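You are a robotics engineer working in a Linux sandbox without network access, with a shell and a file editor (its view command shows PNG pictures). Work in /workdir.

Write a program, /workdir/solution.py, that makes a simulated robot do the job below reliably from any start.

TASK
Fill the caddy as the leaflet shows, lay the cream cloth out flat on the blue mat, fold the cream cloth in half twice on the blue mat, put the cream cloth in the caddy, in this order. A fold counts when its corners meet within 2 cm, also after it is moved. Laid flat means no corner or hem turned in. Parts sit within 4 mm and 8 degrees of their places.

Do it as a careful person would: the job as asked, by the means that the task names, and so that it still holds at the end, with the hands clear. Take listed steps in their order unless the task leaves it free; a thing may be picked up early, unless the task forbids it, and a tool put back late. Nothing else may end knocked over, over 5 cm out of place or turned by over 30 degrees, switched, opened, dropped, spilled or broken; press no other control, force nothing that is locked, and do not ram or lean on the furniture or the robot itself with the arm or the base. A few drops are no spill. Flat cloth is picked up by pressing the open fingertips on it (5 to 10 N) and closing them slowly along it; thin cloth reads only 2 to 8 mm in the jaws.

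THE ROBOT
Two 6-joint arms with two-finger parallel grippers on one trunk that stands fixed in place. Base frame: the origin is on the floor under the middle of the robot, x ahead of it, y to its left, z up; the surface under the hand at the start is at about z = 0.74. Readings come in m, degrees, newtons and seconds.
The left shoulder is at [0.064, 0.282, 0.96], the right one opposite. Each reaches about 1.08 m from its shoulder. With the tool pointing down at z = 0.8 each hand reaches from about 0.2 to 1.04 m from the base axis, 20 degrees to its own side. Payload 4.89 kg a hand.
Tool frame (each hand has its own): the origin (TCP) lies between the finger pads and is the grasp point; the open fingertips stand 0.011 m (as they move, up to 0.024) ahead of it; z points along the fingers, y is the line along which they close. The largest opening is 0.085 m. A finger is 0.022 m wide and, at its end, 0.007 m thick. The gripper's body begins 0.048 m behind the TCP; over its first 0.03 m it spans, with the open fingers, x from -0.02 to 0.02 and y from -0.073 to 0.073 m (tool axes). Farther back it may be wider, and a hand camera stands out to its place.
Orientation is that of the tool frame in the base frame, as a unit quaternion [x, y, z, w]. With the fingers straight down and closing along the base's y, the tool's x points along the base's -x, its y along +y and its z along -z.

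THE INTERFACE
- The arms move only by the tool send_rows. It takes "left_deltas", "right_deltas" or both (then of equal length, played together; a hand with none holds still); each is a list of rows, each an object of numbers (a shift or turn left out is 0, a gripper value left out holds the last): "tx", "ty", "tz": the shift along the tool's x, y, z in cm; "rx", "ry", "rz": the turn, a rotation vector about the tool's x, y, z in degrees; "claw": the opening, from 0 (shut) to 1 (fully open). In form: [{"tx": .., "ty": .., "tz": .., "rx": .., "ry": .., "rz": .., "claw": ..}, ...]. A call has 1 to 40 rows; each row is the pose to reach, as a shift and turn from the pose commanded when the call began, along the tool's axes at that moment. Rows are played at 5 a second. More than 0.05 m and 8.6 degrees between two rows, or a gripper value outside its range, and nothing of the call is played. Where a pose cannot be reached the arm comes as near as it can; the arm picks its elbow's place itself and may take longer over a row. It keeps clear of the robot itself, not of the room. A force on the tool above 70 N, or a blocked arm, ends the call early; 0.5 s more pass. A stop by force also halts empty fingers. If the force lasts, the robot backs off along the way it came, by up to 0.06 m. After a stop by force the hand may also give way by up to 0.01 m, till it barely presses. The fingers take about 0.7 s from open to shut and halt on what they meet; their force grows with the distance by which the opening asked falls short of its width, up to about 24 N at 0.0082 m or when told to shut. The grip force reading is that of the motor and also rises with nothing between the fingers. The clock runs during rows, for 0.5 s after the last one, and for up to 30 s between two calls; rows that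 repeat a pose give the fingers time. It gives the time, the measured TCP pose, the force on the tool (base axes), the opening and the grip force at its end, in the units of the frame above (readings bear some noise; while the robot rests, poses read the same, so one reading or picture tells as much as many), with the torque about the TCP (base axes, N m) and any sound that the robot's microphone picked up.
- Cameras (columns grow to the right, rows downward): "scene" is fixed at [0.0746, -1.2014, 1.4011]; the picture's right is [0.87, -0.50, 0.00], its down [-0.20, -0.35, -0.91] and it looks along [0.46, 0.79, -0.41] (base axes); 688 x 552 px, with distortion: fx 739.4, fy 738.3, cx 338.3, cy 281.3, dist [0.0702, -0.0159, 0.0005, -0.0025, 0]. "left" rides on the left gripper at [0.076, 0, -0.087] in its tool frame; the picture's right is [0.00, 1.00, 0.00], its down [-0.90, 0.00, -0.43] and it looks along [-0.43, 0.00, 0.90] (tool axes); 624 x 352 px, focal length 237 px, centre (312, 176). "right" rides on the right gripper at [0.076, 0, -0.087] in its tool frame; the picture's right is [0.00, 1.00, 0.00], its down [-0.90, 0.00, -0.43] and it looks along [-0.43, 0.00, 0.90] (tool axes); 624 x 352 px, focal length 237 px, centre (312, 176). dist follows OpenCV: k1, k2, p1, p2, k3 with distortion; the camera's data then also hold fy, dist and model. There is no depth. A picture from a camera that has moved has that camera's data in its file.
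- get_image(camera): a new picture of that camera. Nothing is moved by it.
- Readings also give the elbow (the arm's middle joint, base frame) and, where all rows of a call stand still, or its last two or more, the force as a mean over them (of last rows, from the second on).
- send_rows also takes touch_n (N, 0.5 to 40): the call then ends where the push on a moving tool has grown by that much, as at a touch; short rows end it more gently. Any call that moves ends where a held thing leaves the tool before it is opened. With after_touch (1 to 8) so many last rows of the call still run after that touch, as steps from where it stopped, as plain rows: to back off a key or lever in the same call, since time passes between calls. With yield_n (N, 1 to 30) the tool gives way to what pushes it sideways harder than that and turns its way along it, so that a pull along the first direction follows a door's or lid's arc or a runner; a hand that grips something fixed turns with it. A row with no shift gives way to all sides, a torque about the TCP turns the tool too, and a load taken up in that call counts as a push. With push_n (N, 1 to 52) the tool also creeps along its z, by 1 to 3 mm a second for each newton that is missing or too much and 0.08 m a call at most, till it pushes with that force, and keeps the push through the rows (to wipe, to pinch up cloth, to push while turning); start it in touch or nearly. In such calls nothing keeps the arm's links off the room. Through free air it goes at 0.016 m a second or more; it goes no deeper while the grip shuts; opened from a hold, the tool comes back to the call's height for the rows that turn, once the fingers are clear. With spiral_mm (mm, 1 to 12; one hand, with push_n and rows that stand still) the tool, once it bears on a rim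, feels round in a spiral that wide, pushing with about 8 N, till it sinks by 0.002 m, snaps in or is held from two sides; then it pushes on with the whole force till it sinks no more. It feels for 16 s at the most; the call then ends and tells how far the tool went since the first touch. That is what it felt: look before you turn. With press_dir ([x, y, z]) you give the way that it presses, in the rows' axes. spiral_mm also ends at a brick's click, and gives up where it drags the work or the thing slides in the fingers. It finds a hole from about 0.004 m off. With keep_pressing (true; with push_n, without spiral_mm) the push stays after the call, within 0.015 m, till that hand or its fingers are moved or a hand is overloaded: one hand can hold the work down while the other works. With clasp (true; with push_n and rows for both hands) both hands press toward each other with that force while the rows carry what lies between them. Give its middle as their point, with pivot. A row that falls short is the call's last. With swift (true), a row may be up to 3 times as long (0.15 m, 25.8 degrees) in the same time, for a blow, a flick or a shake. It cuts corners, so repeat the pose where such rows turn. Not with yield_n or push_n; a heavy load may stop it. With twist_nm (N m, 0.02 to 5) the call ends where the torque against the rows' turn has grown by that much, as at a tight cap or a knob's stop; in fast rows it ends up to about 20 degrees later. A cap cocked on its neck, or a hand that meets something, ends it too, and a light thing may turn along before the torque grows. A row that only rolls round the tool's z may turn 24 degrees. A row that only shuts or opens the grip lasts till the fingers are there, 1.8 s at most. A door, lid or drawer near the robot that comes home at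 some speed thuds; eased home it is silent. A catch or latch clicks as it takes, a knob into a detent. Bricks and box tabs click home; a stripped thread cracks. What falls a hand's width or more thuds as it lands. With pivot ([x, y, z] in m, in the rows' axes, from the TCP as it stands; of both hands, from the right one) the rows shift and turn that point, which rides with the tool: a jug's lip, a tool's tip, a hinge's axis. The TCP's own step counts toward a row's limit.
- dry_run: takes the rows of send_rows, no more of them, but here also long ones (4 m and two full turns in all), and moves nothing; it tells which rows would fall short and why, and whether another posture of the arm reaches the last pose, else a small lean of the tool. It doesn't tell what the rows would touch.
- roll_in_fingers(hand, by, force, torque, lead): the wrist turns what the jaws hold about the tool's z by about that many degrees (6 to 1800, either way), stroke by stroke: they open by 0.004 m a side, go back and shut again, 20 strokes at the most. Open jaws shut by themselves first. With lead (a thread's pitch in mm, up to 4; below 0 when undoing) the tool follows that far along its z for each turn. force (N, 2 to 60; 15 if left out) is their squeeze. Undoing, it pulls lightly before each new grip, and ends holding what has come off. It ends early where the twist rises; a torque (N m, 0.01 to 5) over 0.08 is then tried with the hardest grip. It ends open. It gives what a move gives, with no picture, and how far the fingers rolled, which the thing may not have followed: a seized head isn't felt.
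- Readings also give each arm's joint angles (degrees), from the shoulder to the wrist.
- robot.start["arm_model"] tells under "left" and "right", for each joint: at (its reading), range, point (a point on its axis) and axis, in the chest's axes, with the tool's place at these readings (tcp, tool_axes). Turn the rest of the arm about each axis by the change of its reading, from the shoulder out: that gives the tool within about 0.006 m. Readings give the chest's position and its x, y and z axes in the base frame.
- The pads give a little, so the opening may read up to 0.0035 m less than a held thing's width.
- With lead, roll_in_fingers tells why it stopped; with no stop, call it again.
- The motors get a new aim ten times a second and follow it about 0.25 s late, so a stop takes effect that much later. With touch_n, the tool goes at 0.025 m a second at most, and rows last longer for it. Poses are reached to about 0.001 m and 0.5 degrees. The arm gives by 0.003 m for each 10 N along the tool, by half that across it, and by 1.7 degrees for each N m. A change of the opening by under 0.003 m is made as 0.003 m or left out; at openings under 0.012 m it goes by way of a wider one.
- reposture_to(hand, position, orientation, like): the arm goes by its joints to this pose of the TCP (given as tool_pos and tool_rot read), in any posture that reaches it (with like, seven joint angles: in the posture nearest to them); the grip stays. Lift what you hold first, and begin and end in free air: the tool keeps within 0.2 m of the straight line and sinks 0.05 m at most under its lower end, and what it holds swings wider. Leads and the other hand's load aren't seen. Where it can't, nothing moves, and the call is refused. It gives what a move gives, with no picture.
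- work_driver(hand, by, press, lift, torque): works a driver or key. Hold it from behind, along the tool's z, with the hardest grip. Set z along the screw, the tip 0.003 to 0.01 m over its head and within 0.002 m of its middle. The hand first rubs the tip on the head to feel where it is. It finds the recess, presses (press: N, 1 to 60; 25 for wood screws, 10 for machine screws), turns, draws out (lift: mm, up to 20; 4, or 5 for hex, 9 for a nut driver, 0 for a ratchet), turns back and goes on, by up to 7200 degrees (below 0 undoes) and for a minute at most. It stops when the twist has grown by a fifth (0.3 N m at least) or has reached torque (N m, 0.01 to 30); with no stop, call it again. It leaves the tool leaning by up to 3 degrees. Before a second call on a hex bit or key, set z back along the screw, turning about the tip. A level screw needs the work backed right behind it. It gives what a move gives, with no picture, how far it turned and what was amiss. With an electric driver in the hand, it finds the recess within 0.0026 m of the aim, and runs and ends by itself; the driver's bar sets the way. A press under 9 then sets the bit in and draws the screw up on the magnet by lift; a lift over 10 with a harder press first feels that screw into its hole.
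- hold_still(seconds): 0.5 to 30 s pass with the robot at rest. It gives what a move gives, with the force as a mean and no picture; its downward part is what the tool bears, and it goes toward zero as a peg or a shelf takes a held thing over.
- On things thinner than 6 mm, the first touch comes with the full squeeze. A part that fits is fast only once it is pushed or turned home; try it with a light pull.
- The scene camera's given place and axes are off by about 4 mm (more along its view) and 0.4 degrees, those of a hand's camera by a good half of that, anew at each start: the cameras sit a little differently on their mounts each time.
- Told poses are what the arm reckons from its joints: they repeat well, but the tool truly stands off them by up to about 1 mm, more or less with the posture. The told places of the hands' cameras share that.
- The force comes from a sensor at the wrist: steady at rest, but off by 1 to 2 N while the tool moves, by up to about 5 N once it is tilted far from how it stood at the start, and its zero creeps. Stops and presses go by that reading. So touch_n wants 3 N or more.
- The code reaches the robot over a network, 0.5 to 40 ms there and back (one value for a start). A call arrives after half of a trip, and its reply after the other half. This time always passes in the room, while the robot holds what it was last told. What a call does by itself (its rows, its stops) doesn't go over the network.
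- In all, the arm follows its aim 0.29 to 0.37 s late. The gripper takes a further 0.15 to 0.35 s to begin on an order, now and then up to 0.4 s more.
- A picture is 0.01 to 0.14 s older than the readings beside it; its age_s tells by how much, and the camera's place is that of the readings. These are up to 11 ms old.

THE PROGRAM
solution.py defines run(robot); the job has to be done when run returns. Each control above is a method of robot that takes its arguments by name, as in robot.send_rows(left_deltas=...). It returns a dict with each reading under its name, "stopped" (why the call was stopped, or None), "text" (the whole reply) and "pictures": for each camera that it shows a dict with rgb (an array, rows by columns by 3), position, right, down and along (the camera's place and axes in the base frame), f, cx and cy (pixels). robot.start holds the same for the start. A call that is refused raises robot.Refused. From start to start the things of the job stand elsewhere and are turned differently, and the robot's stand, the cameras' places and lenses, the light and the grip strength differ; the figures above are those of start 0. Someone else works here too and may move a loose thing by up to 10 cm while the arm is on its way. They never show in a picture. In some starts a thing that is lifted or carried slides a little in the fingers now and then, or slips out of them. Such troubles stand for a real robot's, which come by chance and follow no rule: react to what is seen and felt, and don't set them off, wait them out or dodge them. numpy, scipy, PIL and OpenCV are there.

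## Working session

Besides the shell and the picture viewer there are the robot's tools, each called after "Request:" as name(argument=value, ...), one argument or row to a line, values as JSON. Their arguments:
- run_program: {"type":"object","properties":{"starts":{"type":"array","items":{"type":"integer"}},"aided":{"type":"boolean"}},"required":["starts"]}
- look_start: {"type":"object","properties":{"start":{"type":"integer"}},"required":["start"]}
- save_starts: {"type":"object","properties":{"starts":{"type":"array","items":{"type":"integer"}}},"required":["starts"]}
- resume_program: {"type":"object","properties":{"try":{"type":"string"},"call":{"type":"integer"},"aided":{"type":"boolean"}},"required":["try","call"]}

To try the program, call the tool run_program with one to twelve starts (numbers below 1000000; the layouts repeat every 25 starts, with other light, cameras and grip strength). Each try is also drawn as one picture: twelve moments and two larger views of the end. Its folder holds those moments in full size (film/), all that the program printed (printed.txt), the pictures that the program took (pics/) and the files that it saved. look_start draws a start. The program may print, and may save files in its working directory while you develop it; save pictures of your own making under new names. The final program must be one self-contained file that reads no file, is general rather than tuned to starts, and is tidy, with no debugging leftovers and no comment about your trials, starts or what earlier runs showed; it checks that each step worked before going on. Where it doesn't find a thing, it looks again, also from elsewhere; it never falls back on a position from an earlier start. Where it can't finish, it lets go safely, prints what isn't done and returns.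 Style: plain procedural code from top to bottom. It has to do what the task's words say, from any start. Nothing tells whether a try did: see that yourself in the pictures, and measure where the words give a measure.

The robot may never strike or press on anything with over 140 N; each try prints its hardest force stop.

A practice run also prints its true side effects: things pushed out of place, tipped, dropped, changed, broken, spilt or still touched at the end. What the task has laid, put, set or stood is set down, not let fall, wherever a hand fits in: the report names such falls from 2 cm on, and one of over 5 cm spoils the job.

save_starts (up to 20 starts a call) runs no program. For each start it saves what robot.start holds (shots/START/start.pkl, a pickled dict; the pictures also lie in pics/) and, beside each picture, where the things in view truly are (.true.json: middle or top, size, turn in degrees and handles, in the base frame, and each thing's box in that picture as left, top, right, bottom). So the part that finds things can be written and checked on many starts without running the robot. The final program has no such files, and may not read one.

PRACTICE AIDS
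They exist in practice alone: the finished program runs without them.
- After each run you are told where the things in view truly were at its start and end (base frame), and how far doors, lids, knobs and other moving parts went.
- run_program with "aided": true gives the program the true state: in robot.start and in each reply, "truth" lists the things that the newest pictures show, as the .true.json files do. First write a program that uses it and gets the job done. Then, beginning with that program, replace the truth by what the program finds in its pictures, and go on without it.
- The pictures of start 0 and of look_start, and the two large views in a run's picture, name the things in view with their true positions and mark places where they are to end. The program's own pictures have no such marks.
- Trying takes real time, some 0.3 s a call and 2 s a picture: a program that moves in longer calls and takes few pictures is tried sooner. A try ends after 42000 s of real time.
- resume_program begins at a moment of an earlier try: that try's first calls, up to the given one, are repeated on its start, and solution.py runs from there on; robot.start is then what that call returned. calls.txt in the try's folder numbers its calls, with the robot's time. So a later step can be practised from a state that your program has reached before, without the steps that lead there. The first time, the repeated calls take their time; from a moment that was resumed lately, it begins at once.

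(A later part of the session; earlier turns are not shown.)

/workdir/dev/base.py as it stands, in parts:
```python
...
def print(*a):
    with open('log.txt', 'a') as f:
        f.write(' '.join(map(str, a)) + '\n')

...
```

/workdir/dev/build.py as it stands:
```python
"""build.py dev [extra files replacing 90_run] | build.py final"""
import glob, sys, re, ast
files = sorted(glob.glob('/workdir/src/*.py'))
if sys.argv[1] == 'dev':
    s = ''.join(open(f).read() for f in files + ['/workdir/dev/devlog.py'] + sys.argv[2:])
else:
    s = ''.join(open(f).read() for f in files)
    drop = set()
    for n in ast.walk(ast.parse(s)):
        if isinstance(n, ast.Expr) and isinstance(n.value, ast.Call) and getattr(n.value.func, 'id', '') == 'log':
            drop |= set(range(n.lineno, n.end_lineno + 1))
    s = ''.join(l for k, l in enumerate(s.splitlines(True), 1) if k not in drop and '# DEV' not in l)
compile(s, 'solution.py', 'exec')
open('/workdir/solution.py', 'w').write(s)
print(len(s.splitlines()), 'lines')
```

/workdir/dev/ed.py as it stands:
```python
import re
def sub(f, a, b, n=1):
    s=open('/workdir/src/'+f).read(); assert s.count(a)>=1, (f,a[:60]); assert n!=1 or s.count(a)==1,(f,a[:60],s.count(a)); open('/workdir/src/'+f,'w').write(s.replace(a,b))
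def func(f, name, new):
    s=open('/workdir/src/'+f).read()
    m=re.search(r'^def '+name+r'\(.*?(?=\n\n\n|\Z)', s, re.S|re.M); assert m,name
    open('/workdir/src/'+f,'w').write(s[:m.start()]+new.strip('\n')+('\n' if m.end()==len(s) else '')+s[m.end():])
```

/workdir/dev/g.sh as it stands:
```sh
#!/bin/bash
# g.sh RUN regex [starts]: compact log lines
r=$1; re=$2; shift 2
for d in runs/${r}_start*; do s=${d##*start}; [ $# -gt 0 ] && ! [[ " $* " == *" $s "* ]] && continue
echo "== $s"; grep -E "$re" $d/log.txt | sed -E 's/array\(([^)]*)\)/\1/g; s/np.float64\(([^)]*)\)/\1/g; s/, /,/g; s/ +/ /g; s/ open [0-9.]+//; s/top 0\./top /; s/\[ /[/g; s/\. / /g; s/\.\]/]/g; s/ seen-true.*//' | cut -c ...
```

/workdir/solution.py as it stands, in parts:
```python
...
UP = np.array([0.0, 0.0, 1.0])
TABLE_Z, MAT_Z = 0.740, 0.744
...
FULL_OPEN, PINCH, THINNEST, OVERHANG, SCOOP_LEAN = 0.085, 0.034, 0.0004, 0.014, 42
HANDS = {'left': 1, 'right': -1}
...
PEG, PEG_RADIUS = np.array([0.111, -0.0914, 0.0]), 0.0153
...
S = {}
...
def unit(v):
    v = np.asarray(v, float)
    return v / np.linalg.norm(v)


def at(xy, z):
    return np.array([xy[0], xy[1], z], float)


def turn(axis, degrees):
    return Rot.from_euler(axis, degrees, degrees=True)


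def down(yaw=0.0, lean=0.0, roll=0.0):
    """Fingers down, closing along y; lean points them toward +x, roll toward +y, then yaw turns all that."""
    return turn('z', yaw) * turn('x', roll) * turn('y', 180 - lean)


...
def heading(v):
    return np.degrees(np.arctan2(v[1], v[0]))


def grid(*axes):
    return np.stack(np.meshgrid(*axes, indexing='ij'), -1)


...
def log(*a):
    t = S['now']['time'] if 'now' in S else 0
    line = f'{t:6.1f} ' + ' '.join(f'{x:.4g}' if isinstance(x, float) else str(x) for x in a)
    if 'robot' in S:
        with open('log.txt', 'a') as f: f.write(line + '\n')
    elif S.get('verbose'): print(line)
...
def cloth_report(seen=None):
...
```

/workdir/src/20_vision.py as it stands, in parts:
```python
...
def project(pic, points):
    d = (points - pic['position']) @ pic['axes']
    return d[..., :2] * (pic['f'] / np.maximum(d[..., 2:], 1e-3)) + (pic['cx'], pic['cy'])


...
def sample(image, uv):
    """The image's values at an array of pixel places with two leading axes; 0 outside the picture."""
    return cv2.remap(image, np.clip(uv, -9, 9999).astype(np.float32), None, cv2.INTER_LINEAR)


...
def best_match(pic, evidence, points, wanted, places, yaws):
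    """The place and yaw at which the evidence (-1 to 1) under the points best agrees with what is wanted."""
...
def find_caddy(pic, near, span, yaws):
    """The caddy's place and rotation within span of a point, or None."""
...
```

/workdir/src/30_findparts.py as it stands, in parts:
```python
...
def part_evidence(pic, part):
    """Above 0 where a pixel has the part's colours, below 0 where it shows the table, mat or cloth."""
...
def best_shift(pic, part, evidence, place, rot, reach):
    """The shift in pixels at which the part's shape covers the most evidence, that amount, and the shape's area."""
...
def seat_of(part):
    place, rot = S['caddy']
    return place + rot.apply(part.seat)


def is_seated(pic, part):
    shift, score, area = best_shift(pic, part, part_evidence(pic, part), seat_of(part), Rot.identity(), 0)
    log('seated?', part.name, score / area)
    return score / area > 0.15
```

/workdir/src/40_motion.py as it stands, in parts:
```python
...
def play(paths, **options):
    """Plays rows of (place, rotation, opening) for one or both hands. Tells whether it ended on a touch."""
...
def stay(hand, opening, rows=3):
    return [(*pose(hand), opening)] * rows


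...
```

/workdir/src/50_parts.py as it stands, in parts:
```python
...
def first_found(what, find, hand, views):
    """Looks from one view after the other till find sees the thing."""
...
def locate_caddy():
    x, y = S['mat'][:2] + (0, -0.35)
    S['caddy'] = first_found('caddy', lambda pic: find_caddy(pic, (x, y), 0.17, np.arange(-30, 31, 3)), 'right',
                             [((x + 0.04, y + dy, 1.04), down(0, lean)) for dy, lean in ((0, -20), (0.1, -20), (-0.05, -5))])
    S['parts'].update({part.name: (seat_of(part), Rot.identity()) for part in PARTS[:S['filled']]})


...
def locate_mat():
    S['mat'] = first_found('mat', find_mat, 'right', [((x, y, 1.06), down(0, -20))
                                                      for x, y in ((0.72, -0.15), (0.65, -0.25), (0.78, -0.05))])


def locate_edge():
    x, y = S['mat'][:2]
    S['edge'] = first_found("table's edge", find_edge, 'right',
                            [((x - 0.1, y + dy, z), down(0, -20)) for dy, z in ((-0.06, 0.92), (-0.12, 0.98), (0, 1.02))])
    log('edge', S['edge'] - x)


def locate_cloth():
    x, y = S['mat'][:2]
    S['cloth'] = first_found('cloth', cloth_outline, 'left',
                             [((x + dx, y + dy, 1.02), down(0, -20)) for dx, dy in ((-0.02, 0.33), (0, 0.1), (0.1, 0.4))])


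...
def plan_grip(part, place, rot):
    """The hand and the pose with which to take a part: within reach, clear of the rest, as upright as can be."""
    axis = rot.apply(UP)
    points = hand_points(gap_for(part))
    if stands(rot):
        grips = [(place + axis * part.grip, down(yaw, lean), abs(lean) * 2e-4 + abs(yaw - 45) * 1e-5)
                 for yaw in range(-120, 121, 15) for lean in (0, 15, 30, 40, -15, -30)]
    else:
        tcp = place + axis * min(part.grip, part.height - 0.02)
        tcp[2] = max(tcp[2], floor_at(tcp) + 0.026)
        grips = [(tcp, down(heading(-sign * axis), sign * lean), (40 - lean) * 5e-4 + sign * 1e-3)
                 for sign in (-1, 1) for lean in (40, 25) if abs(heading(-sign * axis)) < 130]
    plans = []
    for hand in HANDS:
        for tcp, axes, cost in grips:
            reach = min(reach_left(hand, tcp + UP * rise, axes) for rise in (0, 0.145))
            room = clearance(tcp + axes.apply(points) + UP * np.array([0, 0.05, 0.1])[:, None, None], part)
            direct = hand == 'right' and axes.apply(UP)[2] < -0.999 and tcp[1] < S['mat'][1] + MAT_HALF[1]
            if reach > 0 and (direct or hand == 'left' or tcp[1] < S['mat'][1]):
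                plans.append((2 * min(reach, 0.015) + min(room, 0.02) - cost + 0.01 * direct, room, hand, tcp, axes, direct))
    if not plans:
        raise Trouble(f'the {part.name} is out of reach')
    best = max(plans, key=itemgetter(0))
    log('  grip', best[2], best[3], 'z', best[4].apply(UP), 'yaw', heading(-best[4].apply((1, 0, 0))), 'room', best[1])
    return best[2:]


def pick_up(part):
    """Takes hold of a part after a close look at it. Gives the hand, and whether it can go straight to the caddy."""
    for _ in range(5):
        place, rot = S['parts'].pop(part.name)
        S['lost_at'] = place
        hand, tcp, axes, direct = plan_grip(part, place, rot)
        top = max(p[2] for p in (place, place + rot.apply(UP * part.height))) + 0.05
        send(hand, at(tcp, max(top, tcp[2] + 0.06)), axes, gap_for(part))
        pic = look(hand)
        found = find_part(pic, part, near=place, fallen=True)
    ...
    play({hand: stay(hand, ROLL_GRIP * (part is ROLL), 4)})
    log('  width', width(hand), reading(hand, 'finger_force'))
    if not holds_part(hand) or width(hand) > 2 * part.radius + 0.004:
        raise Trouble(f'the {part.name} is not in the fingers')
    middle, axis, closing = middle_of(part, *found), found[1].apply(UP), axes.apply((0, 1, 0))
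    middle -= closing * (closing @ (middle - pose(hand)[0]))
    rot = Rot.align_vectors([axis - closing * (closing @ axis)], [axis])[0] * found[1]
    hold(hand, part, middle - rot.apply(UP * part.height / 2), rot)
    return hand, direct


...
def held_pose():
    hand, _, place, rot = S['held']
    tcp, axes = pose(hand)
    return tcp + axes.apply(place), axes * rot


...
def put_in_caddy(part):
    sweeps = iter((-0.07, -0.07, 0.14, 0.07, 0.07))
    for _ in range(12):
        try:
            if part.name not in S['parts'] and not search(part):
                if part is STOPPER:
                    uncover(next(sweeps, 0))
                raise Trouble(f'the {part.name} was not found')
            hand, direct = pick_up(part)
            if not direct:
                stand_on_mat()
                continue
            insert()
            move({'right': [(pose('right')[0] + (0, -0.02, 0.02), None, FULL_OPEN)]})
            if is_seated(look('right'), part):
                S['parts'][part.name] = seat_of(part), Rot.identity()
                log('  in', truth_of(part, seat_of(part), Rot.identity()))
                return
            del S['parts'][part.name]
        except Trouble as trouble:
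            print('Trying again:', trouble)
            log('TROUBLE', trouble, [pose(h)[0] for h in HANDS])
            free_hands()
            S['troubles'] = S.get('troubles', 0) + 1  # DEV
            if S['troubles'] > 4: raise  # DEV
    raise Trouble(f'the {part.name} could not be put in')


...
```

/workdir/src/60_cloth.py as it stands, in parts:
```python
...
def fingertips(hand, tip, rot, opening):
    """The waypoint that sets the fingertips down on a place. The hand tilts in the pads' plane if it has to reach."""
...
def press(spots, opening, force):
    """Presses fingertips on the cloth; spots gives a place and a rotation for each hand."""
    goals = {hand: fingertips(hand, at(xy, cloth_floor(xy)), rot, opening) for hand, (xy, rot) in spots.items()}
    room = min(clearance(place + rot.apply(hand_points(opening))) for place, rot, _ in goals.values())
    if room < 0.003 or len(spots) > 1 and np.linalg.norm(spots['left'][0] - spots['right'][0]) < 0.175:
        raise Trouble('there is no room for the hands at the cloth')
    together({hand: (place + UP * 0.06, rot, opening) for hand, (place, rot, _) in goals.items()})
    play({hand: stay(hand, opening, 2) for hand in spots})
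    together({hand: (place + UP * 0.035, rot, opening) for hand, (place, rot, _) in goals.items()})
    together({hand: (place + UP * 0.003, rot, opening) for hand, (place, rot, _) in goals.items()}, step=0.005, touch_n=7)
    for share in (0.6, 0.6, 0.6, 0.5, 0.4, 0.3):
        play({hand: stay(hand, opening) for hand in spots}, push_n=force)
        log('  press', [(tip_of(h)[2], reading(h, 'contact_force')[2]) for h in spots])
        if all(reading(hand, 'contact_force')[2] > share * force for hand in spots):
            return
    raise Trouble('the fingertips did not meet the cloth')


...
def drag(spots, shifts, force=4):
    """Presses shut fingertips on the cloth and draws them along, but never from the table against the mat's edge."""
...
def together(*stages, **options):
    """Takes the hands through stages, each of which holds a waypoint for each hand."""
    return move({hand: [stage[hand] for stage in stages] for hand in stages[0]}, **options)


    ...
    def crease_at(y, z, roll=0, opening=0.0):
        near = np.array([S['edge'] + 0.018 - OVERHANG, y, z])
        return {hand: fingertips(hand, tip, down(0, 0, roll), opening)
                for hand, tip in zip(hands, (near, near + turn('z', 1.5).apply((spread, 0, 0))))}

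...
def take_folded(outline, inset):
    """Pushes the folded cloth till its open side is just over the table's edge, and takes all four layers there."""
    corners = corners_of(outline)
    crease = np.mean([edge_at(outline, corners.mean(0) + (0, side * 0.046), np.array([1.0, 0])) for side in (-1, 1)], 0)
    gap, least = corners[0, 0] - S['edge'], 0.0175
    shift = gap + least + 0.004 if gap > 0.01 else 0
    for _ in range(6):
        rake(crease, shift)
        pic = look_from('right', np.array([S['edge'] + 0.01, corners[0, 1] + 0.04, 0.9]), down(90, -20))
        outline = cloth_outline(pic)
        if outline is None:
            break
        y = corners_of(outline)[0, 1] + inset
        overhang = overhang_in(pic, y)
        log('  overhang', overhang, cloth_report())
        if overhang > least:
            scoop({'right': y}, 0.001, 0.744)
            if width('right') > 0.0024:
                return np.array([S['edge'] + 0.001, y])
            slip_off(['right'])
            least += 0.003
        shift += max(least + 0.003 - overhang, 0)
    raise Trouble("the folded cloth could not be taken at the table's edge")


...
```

```bash
cd /workdir; for r in 101 102; do W=60 bash dev/g.sh $r 'size|overhang|pushed' | tr '\n' '|' | sed 's/== /\n/g' | sed -E 's/corners[^|]*//g' | cut -c1-520; echo; done
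```

```text
213| 319.0 size [256 355] 0.9358| 364.0 size [287.2119 351.1361] 0.927| 396.9 size [178 263] 0.9191| 426.8 size [152.5503 175.5816] 0.9044| 439.8 pushed 0.063 [0.5 0.7 -0.1] at [-232,34,-5] [[5,1,4],| 445.9 overhang 0.019 at [-231,34,-5] [[6,1,4],[-2,-1,-2],[-|
214| 292.3 size [256.7419 347.9966] 0.9305| 343.6 size [291.5761 350.7231] 0.9186| 376.6 size [178 264] 0.9193| 407.6 size [154.6423 175.6954] 0.92| 421.1 pushed 0.0665 [1.2 0.5 0.2] at [-230,-9,-5] [[4,1,5],| 427.2 overhang 0.02 at [-229,-9,-5] [[5,1,6],[0,-3,-2],[-4,|
215| 309.6 size [242 349] 0.9388| 355.8 size [291.0902 350.1531] 0.9205| 389.3 size [174.646 268.3326] 0.9165| 419.5 size [147 179] 0.9114| 433.1 pushed 0.0705 [-0.1 1 0.4] at [-219,32,-2] [[5,0,3],[| 439.3 overhang 0.009 at [-219,32,-1] [[5,0,3],[-1,-2,-2],[-| 449.0 pushed 0.082 [0.2 0.9 0.4] at [-232,33,-7] [[4,0,4],[| 455.2 overhang 0.021 at [-232,32,-6] [[4,-1,3],[-1,-3,-2],[|
216| 294.8 size [262.42 346.3078] 0.8886| 343.1 size [235.5082 348.5977] 0.9146| 365.1 size [289 348.9999] 0.9259| 397.8 size [175 262] 0.9278| 429.7 size [148.8134 177.4105] 0.9052| 443.2 pushed 0.066 [1.4 1.4 2.2] at [-236,33,-9] [[2,0,5],[| 449.4 overhang 0.025 at [-236,32,-9] [[3,-1,5],[0,-2,-2],[-|
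219| 321.0 size [260 342.9999] 0.9532| 372.9 size [290.2553 351.1075] 0.919| 403.8 size [174.8029 270.53 ] 0.9124| 434.3 size [150.4309 177.6814] 0.8896| 447.2 pushed 0.062 [1.2 -0.8 1.4] at [-215,-71,-1] [[3,2,4]| 453.2 overhang 0.003 at [-215,-71,-1] [[3,2,4],[-2,-3,-3],[| 462.4 pushed 0.0795 [1.4 -0.9 1.5] at [-232,-72,-10] [[1,2,| 468.4 overhang 0.019 at [-232,-72,-10] [[1,2,5],[1,-3,-5],[|
220| 282.1 size [253 347.9999] 0.9462| 326.5 size [291.5342 349.599 ] 0.9222| 361.6 size [175.0804 270.7266] 0.9204| 393.6 size [151.5035 170.78 ] 0.9462| 406.9 pushed 0.067 [-1.2 0.1 -0.1] at [-235,-124,-8] [[4,0,| 413.0 overhang 0.025 at [-235,-124,-8] [[4,1,4],[0,-7,-1],[|
221| 311.2 size [251 355.9999] 0.9362| 360.6 size [283.9999 353 ] 0.9335| 429.9 size [290.9999 353.9999] 0.9222| 464.4 size [178.1811 270.515 ] 0.9165| 495.3 size [154.9155 177.4165] 0.9087| 508.8 pushed 0.066 [0.6 -0.8 -0.1] at [-230,38,-4] [[6,1,2]| 515.0 overhang 0.019 at [-230,38,-4] [[6,1,3],[-2,-2,-3],[-|
222| 327.2 size [258.9999 346 ] 0.9582| 378.3 size [290.6004 351.5428] 0.9202| 410.8 size [177 263.9999] 0.9219| 442.9 size [149.0052 178.791 ] 0.8975| 456.0 pushed 0.0545 [0 0.2 -0.8] at [-226,29,-2] [[2,1,1],[| 462.2 overhang 0.014 at [-226,29,-2] [[3,1,1],[-1,-1,-2],[-| 471.4 pushed 0.061 [-0.9 1.2 -1.9] at [-228,25,-6] [[2,1,4]| 477.6 overhang 0.016 at [-228,25,-6] [[2,1,4],[-1,-1,-2],[-| 487.0 pushed 0.0655 [-0.1 0.8 -1.2] at [-230,23,-8] [[2,1,4| 493.2 overhang 0.017 at [-229,23,-8] [[2,1,4],[0,-1,-1],[-1| 50
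223| 308.1 size [243 350] 0.9432| 365.1 size [292.0718 351.1635] 0.9213| 397.8 size [178 264] 0.921| 428.3 size [155.7617 174.5296] 0.9143| 441.9 pushed 0.07 [-1.1 0.3 0.1] at [-234,35,-7] [[5,0,6],[| 448.1 overhang 0.024 at [-234,35,-7] [[6,0,6],[0,-3,-2],[-5|
224| 333.5 size [243 346] 0.9582| 382.5 size [291.5642 352.5277] 0.9169| 416.2 size [175.8791 269.6263] 0.9155| 447.4 size [152.214 176.4127] 0.9026| 460.7 pushed 0.0675 [-0.8 0.1 2.3] at [-235,-6,-7] [[4,-1,5| 466.8 overhang 0.021 at [-234,-6,-6] [[5,-1,4],[-1,-2,-3],[|
227| 295.0 size [188.2025 233.7964] 0.8309| 359.7 size [291.6506 343.5254] 0.9165| 429.4 size [291.0069 348.198 ] 0.9182| 463.6 size [175.0623 272.4621] 0.9063| 494.4 size [153.3849 172.3195] 0.9064| 508.0 pushed 0.064 [0.9 0 -0.1] at [-215,-39,-1] [[3,2,4],[| 514.3 overhang 0.004 at [-215,-39,-1] [[3,2,4],[0,-3,-2],[-| 524.0 pushed 0.0805 [-0.5 0.1 0.2] at [-230,-39,-9] [[1,2,5| 530.2 overhang 0.019 at [-230,-39,-9] [[1,2,5],[0,-2,-2],[-|
228| 287.4 size [188.8359 231.8016] 0.8306| 356.0 size [288.5515 349.7082] 0.9197| 423.6 size [288.5547 351.5246] 0.9177| 456.5 size [174.4101 272.4045] 0.9096| 486.6 size [154.161 173.7186] 0.9229| 499.6 pushed 0.0595 [0.5 -4.1 2 ] at [-227,-24,-1] [[3,3,6]| 505.6 overhang 0.018 at [-227,-24,-1] [[3,3,8],[1,-3,-3],[-|


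230| 29.7 size [248 351] 0.9432| 73.4 size [137.065 234.2843] 0.655|
231| 29.6 size [256.6265 341.8363] 0.9049| 81.7 size [235.4874 348.3898] 0.9165| 149.0 size [290.6187 350.6158] 0.9218| 181.5 size [175.2523 272.9669] 0.908| 213.1 size [147 181] 0.8977| 226.3 pushed 0.06 [2.5 -2.7 2.8] at [-234,-42,-5] [[2,-1,3]| 232.5 overhang 0.02 at [-234,-42,-5] [[3,-1,3],[0,-3,-1],[-|
232| 30.8 size [243 354] 0.9362| 66.0 size [164.4234 222.371 ] 0.561| 93.0 size [168.3777 286.0571] 0.5187| 120.7 size [218.8034 413.6025] 0.2847| 134.2 size [218.7358 412.0645] 0.2859| 147.9 size [218.7358 412.7174] 0.2854| 161.4 size [219.0079 417.0577] 0.2823| 175.7 size [270 342] 0.28| 200.9 size [212.467 416.1597] 0.2852|
233| 29.7 size [258.6858 343.5568] 0.9189| 84.1 size [291.5654 348.5842] 0.9215| 120.8 size [130.2043 280.7665] 0.6381| 137.6 size [130.2542 280.8513] 0.6397| 154.6 size [130.4344 280.85 ] 0.6388| 171.7 size [130.2586 280.85 ] 0.6406| 188.3 size [131.3233 280.769 ] 0.6363| 205.2 size [130.5295 280.6162] 0.6396| 222.2 size [130.3667 280.8328] 0.6385|
234| 28.8 size [283.4191 357.3408] 0.8897| 74.9 size [291.8039 350.7729] 0.9251| 109.5 size [150.735 265.3598] 0.5956|
235| 28.5 size [280.2612 350.8923] 0.9142| 78.1 size [292 350] 0.9238| 108.3 size [177 266] 0.9159| 136.7 size [174.9157 232.931 ] 0.8613|
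236| 28.7 size [262.8724 353.3995] 0.9022| 80.1 size [290.6083 349.5647] 0.9241| 112.8 size [178 265] 0.9168| 142.4 size [173.3413 231.7197] 0.8857| 205.0 size [256.3374 268.9282] 0.7671| 275.7 size [291.7103 308.7828] 0.7461| 334.3 size [236.5386 344.9361] 0.8701| 403.0 size [286 350] 0.8819| 448.5 size [287.6208 345.7023] 0.8941|
238| 28.2 size [257 355] 0.9335| 82.7 size [288.1595 351.1459] 0.9257| 115.6 size [176 262] 0.931|
239| 29.9 size [256.8426 345.2702] 0.9285| 87.1 size [292.0468 348.2549] 0.9172| 119.4 size [174.4576 268.2798] 0.913| 150.7 size [150.2862 176.347 ] 0.9037| 164.3 pushed 0.0665 [1 -0.9 1.7] at [-232,-7,-4] [[3,1,2],[| 170.6 overhang 0.02 at [-231,-7,-4] [[3,1,3],[0,-2,-2],[-3,| 198.7 size [119 168] 0.9044|
242| 28.6 size [250.0958 357.851 ] 0.9065| 81.5 size [290 351] 0.923| 118.1 size [174.8948 270.5598] 0.9163| 148.6 size [150.4553 176.5184] 0.9009| 161.7 pushed 0.0635 [1.6 0 -0.4] at [-232,-109,-9] [[3,0,6]| 167.7 overhang 0.019 at [-232,-109,-9] [[3,0,6],[1,-1,-4],[|
243| 30.1 size [247 354] 0.9333| 81.0 size [289.566 349.5691] 0.927| 113.9 size [175.4282 270.8004] 0.9156| 144.5 size [154.3934 173.2442] 0.9117| 158.2 pushed 0.0665 [1.9 -0.7 -0.8] at [-232,0,-5] [[6,0,3]| 164.4 overhang 0.021 at [-232,0,-5] [[7,0,3],[-2,-2,-2],[-4|
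245| 30.1 size [252.9999 348.9999] 0.946| 80.6 size [292.5947 351.5346] 0.9203| 116.7 size [174.5574 270.6241] 0.9198| 147.5 size [151.7667 178.4161] 0.9054| 160.9 pushed 0.063 [-0.6 0.8 1 ] at [-214,-136,-1] [[4,1,3]| 167.1 overhang 0.007 at [-214,-136,-1] [[4,1,3],[2,-2,-2],[| 176.6 pushed 0.0765 [-0.8 0.3 1.3] at [-228,-136,-5] [[4,1,| 182.8 overhang 0.02 at [-228,-136,-5] [[4,1,4],[2,-2,0],[-4|
```

```bash
cd /workdir; cp -r src dev/src_ctx16; python3 - <<'E'
exec(open('/workdir/dev/ed.py').read())
sub('60_cloth.py', """        log('  overhang', overhang, cloth_report())
        if overhang > least:""", """        log('  overhang', overhang, cloth_report())
        if overhang < -0.02:
            break
        if overhang > least:""")
sub('60_cloth.py', "shift += max(least + 0.003 - overhang, 0)", "shift += np.clip(least + 0.003 - overhang, 0, 0.022)")
E
grep -n "overhang < -0.02\|np.clip(least" src/60_cloth.py
grep -h "overhang" runs/{096,101,102,103,089,088}_start*/log.txt | awk '{print $3}' | sort -n | head -8 | tr '\n' ' '
python3 dev/build.py final; python3 -m pyflakes solution.py 2>&1 | head; awk 'length>125{print FILENAME": "FNR": "length}' solution.py; grep -n "log(\|DEV\|dump\|truth\|cloth_report" solution.py; python3 - <<'E'
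import re,ast
s=open('/workdir/solution.py').read()
print('triple blanks', [s[:m.start()].count('\n') for m in re.finditer(r'\n\n\n\n',s)])
t=ast.parse(s)
names=[n.name for n in t.body if isinstance(n,(ast.FunctionDef,ast.ClassDef))]
for n in t.body:
    if isinstance(n,ast.Assign):
        names+=[x.id for tg in n.targets for x in ast.walk(tg) if isinstance(x,ast.Name)]
print('unused', [n for n in names if len(re.findall(r'\b'+n+r'\b',s))<2])
for f in t.body:
    if isinstance(f,ast.FunctionDef):
        st={x.id for x in ast.walk(f) if isinstance(x,ast.Name) and isinstance(x.ctx,ast.Store)}|{a.arg for a in f.args.args}
        ld={x.id for x in ast.walk(f) if isinstance(x,ast.Name) and isinstance(x.ctx,ast.Load)}
        u=st-ld-{'_'}
        if u: print(f.name,u)
E
```

```text
315:        if overhang < -0.02:
323:        shift += np.clip(least + 0.003 - overhang, 0, 0.022)
-0.035 0.003 0.004 0.004 0.007 0.007 0.007 0.009 1509 lines
python3.13: No module named pyflakes
solution.py: 545: 134
solution.py: 581: 133
solution.py: 593: 131
solution.py: 1245: 128
solution.py: 1319: 126
solution.py: 1362: 127
49:# Means and spreads of log(red/green), log(blue/green) and log brightness relative to the table's.
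108:    logs = np.log(cv2.GaussianBlur(rgb, (0, 0), 0.8) + 4)
triple blanks []
unused ['BOTTLE', 'STICK']
mat_outline {'pic', 'place', 'rot'}
table_edge {'pic', 'rot', 'place'}
is_seated {'shift'}
upright_at {'rot'}
put_in_caddy {'hand'}
```

```bash
cd /workdir; awk 'length>120{print FNR": "$0}' solution.py
```

```text
290:     place, rot, score = best_match(pic, 2 * pic['maps']['table'] - 1, np.vstack([run + (0.006, 0, 0), run - (0.006, 0, 0)]),
304:     places = at(S['mat'], TABLE_Z) + grid(np.arange(0.16, 0.36, 0.004), np.arange(-0.35, 0.25, 0.006), [0]).reshape(-1, 3)
327:             lines += [PEG + turn('z', angle).apply(unit(toward)) * PEG_RADIUS + np.outer(np.linspace(0.025, 0.057, 13), UP)
545:     points = at((S['edge'], S['mat'][1]), MAT_Z) + grid(np.arange(0.005, 0.5, 0.001), np.arange(-0.23, 0.62, 0.001), [0.001])[:, :, 0]
581:     """How far the cloth, which is brighter than table and floor but for its stripes, reaches beyond the table's edge near some y."""
593:     inside, outside = (np.mean(sample(pic['maps']['cloth'] * pic['clear'], project(pic, place + points @ rot.as_matrix().T)) > 0.5)
767:                              [((x + 0.04, y + dy, 1.04), down(0, lean)) for dy, lean in ((0, -20), (0.1, -20), (-0.05, -5))])
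793:                             [((x - 0.1, y + dy, z), down(0, -20)) for dy, z in ((-0.06, 0.92), (-0.12, 0.98), (0, 1.02))])
799:                              [((x + dx, y + dy, 1.02), down(0, -20)) for dx, dy in ((-0.02, 0.33), (0, 0.1), (0.1, 0.4))])
882:                 plans.append((2 * min(reach, 0.015) + min(room, 0.02) - cost + 0.01 * direct, room, hand, tcp, axes, direct))
1083:     """Draws the cloth off the stopper, the only part low enough to lie under it; along y by sweep if none of it shows."""
1157:     together({hand: (place + UP * 0.003, rot, opening) for hand, (place, rot, _) in goals.items()}, step=0.005, touch_n=7)
1201:     press({hand: (xy, fingertips(hand, at(xy + shifts[hand], TABLE_Z), rot, 0)[1]) for hand, (xy, rot) in spots.items()},
1214:     return {hand: fingertips(hand, np.array([x, y + side * spread / 2, z]), turn('y', -lean) * down(-90 * side), opening)
1245:     drag({hand: (starts[hand] - (0.014, 0.02 * side), down(-90 if near_caddy else -90 * side)) for hand, side in HANDS.items()},
1250:     """Hangs the cloth from its far corners and draws it onto the mat. Slanted fingers keep its hem from tucking under."""
1313:     """Lifts the cloth by the line between its stripes and lays it down doubled, its near end just over the table's edge."""
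1319:     together({hand: fingertips(hand, at(end + (0, 0.1 * HANDS[hand]), 0.9), down(), PINCH) for hand, end in zip(hands, ends)})
1332:     together(crease_at(start - 0.01, MAT_Z + hang), crease_at(end - 0.05, 0.79, -15), crease_at(end, 0.753, -30), step=0.015)
1349:     """Takes the cloth's overhanging end by its faces, at a y for each hand. The fingertips end x beyond the edge, at z."""
1362:     """Hangs the doubled cloth from its overhanging end, lays its other end at the mat's near edge and folds back onto that."""
1436:     """Draws the held cloth, corners first so that neither side catches, over the caddy's wall and onto the bin's floor."""
```

```bash
cd /workdir; cp solution.py /tmp/before.py; python3 - <<'E'
exec(open('/workdir/dev/ed.py').read())
V,F,M,P,C='20_vision.py','35_findcloth.py','40_motion.py','50_parts.py','60_cloth.py'
sub(V,"""    place, rot, score = best_match(pic, 2 * pic['maps']['table'] - 1, np.vstack([run + (0.006, 0, 0), run - (0.006, 0, 0)]),
                                   np.repeat([1, -1], len(run)), places, [0])""",
"""    points, wanted = np.vstack([run + (0.006, 0, 0), run - (0.006, 0, 0)]), np.repeat([1, -1], len(run))
    place, rot, score = best_match(pic, 2 * pic['maps']['table'] - 1, points, wanted, places, [0])""")
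sub(V,"""    places = at(S['mat'], TABLE_Z) + grid(np.arange(0.16, 0.36, 0.004), np.arange(-0.35, 0.25, 0.006), [0]).reshape(-1, 3)
""","""    shifts = grid(np.arange(0.16, 0.36, 0.004), np.arange(-0.35, 0.25, 0.006), [0]).reshape(-1, 3)
    places = at(S['mat'], TABLE_Z) + shifts
""")
sub(V,"""            lines += [PEG + turn('z', angle).apply(unit(toward)) * PEG_RADIUS + np.outer(np.linspace(0.025, 0.057, 13), UP)
                      for angle in (-spread, spread)]""",
"""            shaft = PEG + np.outer(np.linspace(0.025, 0.057, 13), UP)
            lines += [shaft + turn('z', angle).apply(unit(toward)) * PEG_RADIUS for angle in (-spread, spread)]""")
sub(F,"""    points = at((S['edge'], S['mat'][1]), MAT_Z) + grid(np.arange(0.005, 0.5, 0.001), np.arange(-0.23, 0.62, 0.001), [0.001])[:, :, 0]
""","""    shifts = grid(np.arange(0.005, 0.5, 0.001), np.arange(-0.23, 0.62, 0.001), [0.001])[:, :, 0]
    points = at((S['edge'], S['mat'][1]), MAT_Z) + shifts
""")
sub(F,'''"""How far the cloth, which is brighter than table and floor but for its stripes, reaches beyond the table's edge near some y."""''',
'''"""How far the cloth, which is brighter than table and floor, reaches beyond the table's edge near some y."""''')
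sub(F,"""    inside, outside = (np.mean(sample(pic['maps']['cloth'] * pic['clear'], project(pic, place + points @ rot.as_matrix().T)) > 0.5)
                       for points in (floor, walls))""",
"""    cloth = pic['maps']['cloth'] * pic['clear']
    inside, outside = (np.mean(sample(cloth, project(pic, place + points @ rot.as_matrix().T)) > 0.5)
                       for points in (floor, walls))""")
sub(P,"""    S['caddy'] = first_found('caddy', lambda pic: find_caddy(pic, (x, y), 0.17, np.arange(-30, 31, 3)), 'right',
                             [((x + 0.04, y + dy, 1.04), down(0, lean)) for dy, lean in ((0, -20), (0.1, -20), (-0.05, -5))])""",
"""    views = [((x + 0.04, y + dy, 1.04), down(0, lean)) for dy, lean in ((0, -20), (0.1, -20), (-0.05, -5))]
    S['caddy'] = first_found('caddy', lambda pic: find_caddy(pic, (x, y), 0.17, np.arange(-30, 31, 3)), 'right', views)""")
sub(P,"""    S['mat'] = first_found('mat', find_mat, 'right', [((x, y, 1.06), down(0, -20))
                                                      for x, y in ((0.72, -0.15), (0.65, -0.25), (0.78, -0.05))])""",
"""    views = [((x, y, 1.06), down(0, -20)) for x, y in ((0.72, -0.15), (0.65, -0.25), (0.78, -0.05))]
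    S['mat'] = first_found('mat', find_mat, 'right', views)""")
sub(P,"""    S['edge'] = first_found("table's edge", find_edge, 'right',
                            [((x - 0.1, y + dy, z), down(0, -20)) for dy, z in ((-0.06, 0.92), (-0.12, 0.98), (0, 1.02))])""",
"""    views = [((x - 0.1, y + dy, z), down(0, -20)) for dy, z in ((-0.06, 0.92), (-0.12, 0.98), (0, 1.02))]
    S['edge'] = first_found("table's edge", find_edge, 'right', views)""")
sub(P,"""    S['cloth'] = first_found('cloth', cloth_outline, 'left',
                             [((x + dx, y + dy, 1.02), down(0, -20)) for dx, dy in ((-0.02, 0.33), (0, 0.1), (0.1, 0.4))])""",
"""    views = [((x + dx, y + dy, 1.02), down(0, -20)) for dx, dy in ((-0.02, 0.33), (0, 0.1), (0.1, 0.4))]
    S['cloth'] = first_found('cloth', cloth_outline, 'left', views)""")
sub(P,"""                plans.append((2 * min(reach, 0.015) + min(room, 0.02) - cost + 0.01 * direct, room, hand, tcp, axes, direct))""",
"""                merit = 2 * min(reach, 0.015) + min(room, 0.02) - cost + 0.01 * direct
                plans.append((merit, hand, tcp, axes, direct))""")
sub(P,"""    best = max(plans, key=itemgetter(0))
    log('  grip', best[2], best[3], 'z', best[4].apply(UP), 'yaw', heading(-best[4].apply((1, 0, 0))), 'room', best[1])
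    return best[2:]""","""    return max(plans, key=itemgetter(0))[1:]""")
sub(P,'''"""Draws the cloth off the stopper, the only part low enough to lie under it; along y by sweep if none of it shows."""''',
'''"""Draws the cloth off the stopper, the only part low enough to lie under it; by sweep along y if it is hidden."""''')
sub(P,"    hand, _, place, rot = S['held']\n    axes = Rot.align_vectors","    hand, _, place, _ = S['held']\n    axes = Rot.align_vectors")
sub(P,"            hand, direct = pick_up(part)\n            if not direct:\n","            if not pick_up(part):\n")
sub(P,"    return hand, direct\n","    return direct\n")
sub(P,'''"""Takes hold of a part after a close look at it. Gives the hand, and whether it can go straight to the caddy."""''','''"""Takes hold of a part after a close look at it. Tells whether it can go straight to the caddy."""''')
sub('30_findparts.py',"    shift, score, area = best_shift(pic, part, part_evidence(pic, part), seat_of(part)","    _, score, area = best_shift(pic, part, part_evidence(pic, part), seat_of(part)")
sub(C,"""    together({hand: (place + UP * 0.06, rot, opening) for hand, (place, rot, _) in goals.items()})
    play({hand: stay(hand, opening, 2) for hand in spots})
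    together({hand: (place + UP * 0.035, rot, opening) for hand, (place, rot, _) in goals.items()})
    together({hand: (place + UP * 0.003, rot, opening) for hand, (place, rot, _) in goals.items()}, step=0.005, touch_n=7)
""","""    high, low, touching = ({hand: (place + UP * rise, rot, opening) for hand, (place, rot, _) in goals.items()}
                           for rise in (0.06, 0.035, 0.003))
    together(high)
    play({hand: stay(hand, opening, 2) for hand in spots})
    together(low)
    together(touching, step=0.005, touch_n=7)
""")
sub(C,"""    press({hand: (xy, fingertips(hand, at(xy + shifts[hand], TABLE_Z), rot, 0)[1]) for hand, (xy, rot) in spots.items()},
          0, force)""","""    press({hand: (xy, fingertips(hand, at(xy + shifts[hand], TABLE_Z), rot, 0)[1])
           for hand, (xy, rot) in spots.items()}, 0, force)""")
sub(C,"""    return {hand: fingertips(hand, np.array([x, y + side * spread / 2, z]), turn('y', -lean) * down(-90 * side), opening)""",
"""    return {hand: fingertips(hand, at((x, y + side * spread / 2), z), turn('y', -lean) * down(-90 * side), opening)""")
sub(C,"""    drag({hand: (starts[hand] - (0.014, 0.02 * side), down(-90 if near_caddy else -90 * side)) for hand, side in HANDS.items()},
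         {hand: goals[hand] - starts[hand] for hand in HANDS}, 6)""",
"""    spots = {hand: (starts[hand] - (0.014, 0.02 * side), down(-90 if near_caddy else -90 * side))
             for hand, side in HANDS.items()}
    drag(spots, {hand: goals[hand] - starts[hand] for hand in HANDS}, 6)""")
sub(C,'''"""Hangs the cloth from its far corners and draws it onto the mat. Slanted fingers keep its hem from tucking under."""''',
'''"""Hangs the cloth from its far corners and draws it onto the mat. Slanted fingers keep its hem turned out."""''')
sub(C,'''"""Lifts the cloth by the line between its stripes and lays it down doubled, its near end just over the table's edge."""''',
'''"""Lifts the cloth by its middle line and lays it down doubled, its near end just over the table's edge."""''')
sub(C,"""    together({hand: fingertips(hand, at(end + (0, 0.1 * HANDS[hand]), 0.9), down(), PINCH) for hand, end in zip(hands, ends)})""",
"""    together({hand: fingertips(hand, at(end + (0, 0.1 * HANDS[hand]), 0.9), down(), PINCH)
              for hand, end in zip(hands, ends)})""")
sub(C,"""    together(crease_at(start - 0.01, MAT_Z + hang), crease_at(end - 0.05, 0.79, -15), crease_at(end, 0.753, -30), step=0.015)""",
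"""    together(crease_at(start - 0.01, MAT_Z + hang), crease_at(end - 0.05, 0.79, -15), crease_at(end, 0.753, -30),
             step=0.015)""")
sub(C,'''"""Takes the cloth's overhanging end by its faces, at a y for each hand. The fingertips end x beyond the edge, at z."""''',
'''"""Takes the cloth's overhanging end by its faces, at a y for each hand. The tips end x beyond the edge, at z."""''')
sub(C,'''"""Hangs the doubled cloth from its overhanging end, lays its other end at the mat's near edge and folds back onto that."""''',
'''"""Hangs the doubled cloth from one end, lays the other at the mat's near edge and folds back onto that."""''')
sub(C,'''"""Draws the held cloth, corners first so that neither side catches, over the caddy's wall and onto the bin's floor."""''',
'''"""Draws the held cloth, corners first so that neither side catches, over the caddy's wall and into the bin."""''')
E
python3 dev/build.py final; awk 'length>120{print FNR": "length}' solution.py; diff <(python3 -c "import ast;print(ast.unparse(ast.parse(open('/tmp/before.py').read())))") <(python3 -c "import ast;print(ast.unparse(ast.parse(open('/workdir/solution.py').read())))") | grep '^>' | cut -c1-200; cp solution.py dev/final_104.py; grep -n "pick_up(" src/*.py dev/devlog.py
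```

```text
1516 lines
>     points, wanted = (np.vstack([run + (0.006, 0, 0), run - (0.006, 0, 0)]), np.repeat([1, -1], len(run)))
>     place, rot, score = best_match(pic, 2 * pic['maps']['table'] - 1, points, wanted, places, [0])
>     shifts = grid(np.arange(0.16, 0.36, 0.004), np.arange(-0.35, 0.25, 0.006), [0]).reshape(-1, 3)
>     places = at(S['mat'], TABLE_Z) + shifts
>             shaft = PEG + np.outer(np.linspace(0.025, 0.057, 13), UP)
>             lines += [shaft + turn('z', angle).apply(unit(toward)) * PEG_RADIUS for angle in (-spread, spread)]
>     _, score, area = best_shift(pic, part, part_evidence(pic, part), seat_of(part), Rot.identity(), 0)
>     shifts = grid(np.arange(0.005, 0.5, 0.001), np.arange(-0.23, 0.62, 0.001), [0.001])[:, :, 0]
>     points = at((S['edge'], S['mat'][1]), MAT_Z) + shifts
>     """How far the cloth, which is brighter than table and floor, reaches beyond the table's edge near some y."""
>     cloth = pic['maps']['cloth'] * pic['clear']
>     inside, outside = (np.mean(sample(cloth, project(pic, place + points @ rot.as_matrix().T)) > 0.5) for points in (floor, walls))
>     views = [((x + 0.04, y + dy, 1.04), down(0, lean)) for dy, lean in ((0, -20), (0.1, -20), (-0.05, -5))]
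>     S['caddy'] = first_found('caddy', lambda pic: find_caddy(pic, (x, y), 0.17, np.arange(-30, 31, 3)), 'right', views)
>     views = [((x, y, 1.06), down(0, -20)) for x, y in ((0.72, -0.15), (0.65, -0.25), (0.78, -0.05))]
>     S['mat'] = first_found('mat', find_mat, 'right', views)
>     views = [((x - 0.1, y + dy, z), down(0, -20)) for dy, z in ((-0.06, 0.92), (-0.12, 0.98), (0, 1.02))]
>     S['edge'] = first_found("table's edge", find_edge, 'right', views)
>     views = [((x + dx, y + dy, 1.02), down(0, -20)) for dx, dy in ((-0.02, 0.33), (0, 0.1), (0.1, 0.4))]
>     S['cloth'] = first_found('cloth', cloth_outline, 'left', views)
>                 merit = 2 * min(reach, 0.015) + min(room, 0.02) - cost + 0.01 * direct
>                 plans.append((merit, hand, tcp, axes, direct))
>     return max(plans, key=itemgetter(0))[1:]
>     """Takes hold of a part after a close look at it. Tells whether it can go straight to the caddy."""
>     return direct
>     hand, _, place, _ = S['held']
>     """Draws the cloth off the stopper, the only part low enough to lie under it; by sweep along y if it is hidden."""
>             if not pick_up(part):
>     high, low, touching = ({hand: (place + UP * rise, rot, opening) for hand, (place, rot, _) in goals.items()} for rise in (0.06, 0.035, 0.003))
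>     together(high)
>     together(low)
>     together(touching, step=0.005, touch_n=7)
>     return {hand: fingertips(hand, at((x, y + side * spread / 2), z), turn('y', -lean) * down(-90 * side), opening) for hand, side in HANDS.items()}
>     spots = {hand: (starts[hand] - (0.014, 0.02 * side), down(-90 if near_caddy else -90 * side)) for hand, side in HANDS.items()}
>     drag(spots, {hand: goals[hand] - starts[hand] for hand in HANDS}, 6)
>     """Hangs the cloth from its far corners and draws it onto the mat. Slanted fingers keep its hem turned out."""
>     """Lifts the cloth by its middle line and lays it down doubled, its near end just over the table's edge."""
>     """Takes the cloth's overhanging end by its faces, at a y for each hand. The tips end x beyond the edge, at z."""
>     """Hangs the doubled cloth from one end, lays the other at the mat's near edge and folds back onto that."""
>     """Draws the held cloth, corners first so that neither side catches, over the caddy's wall and into the bin."""
src/50_parts.py:143:def pick_up(part):
src/50_parts.py:370:            if not pick_up(part):
```

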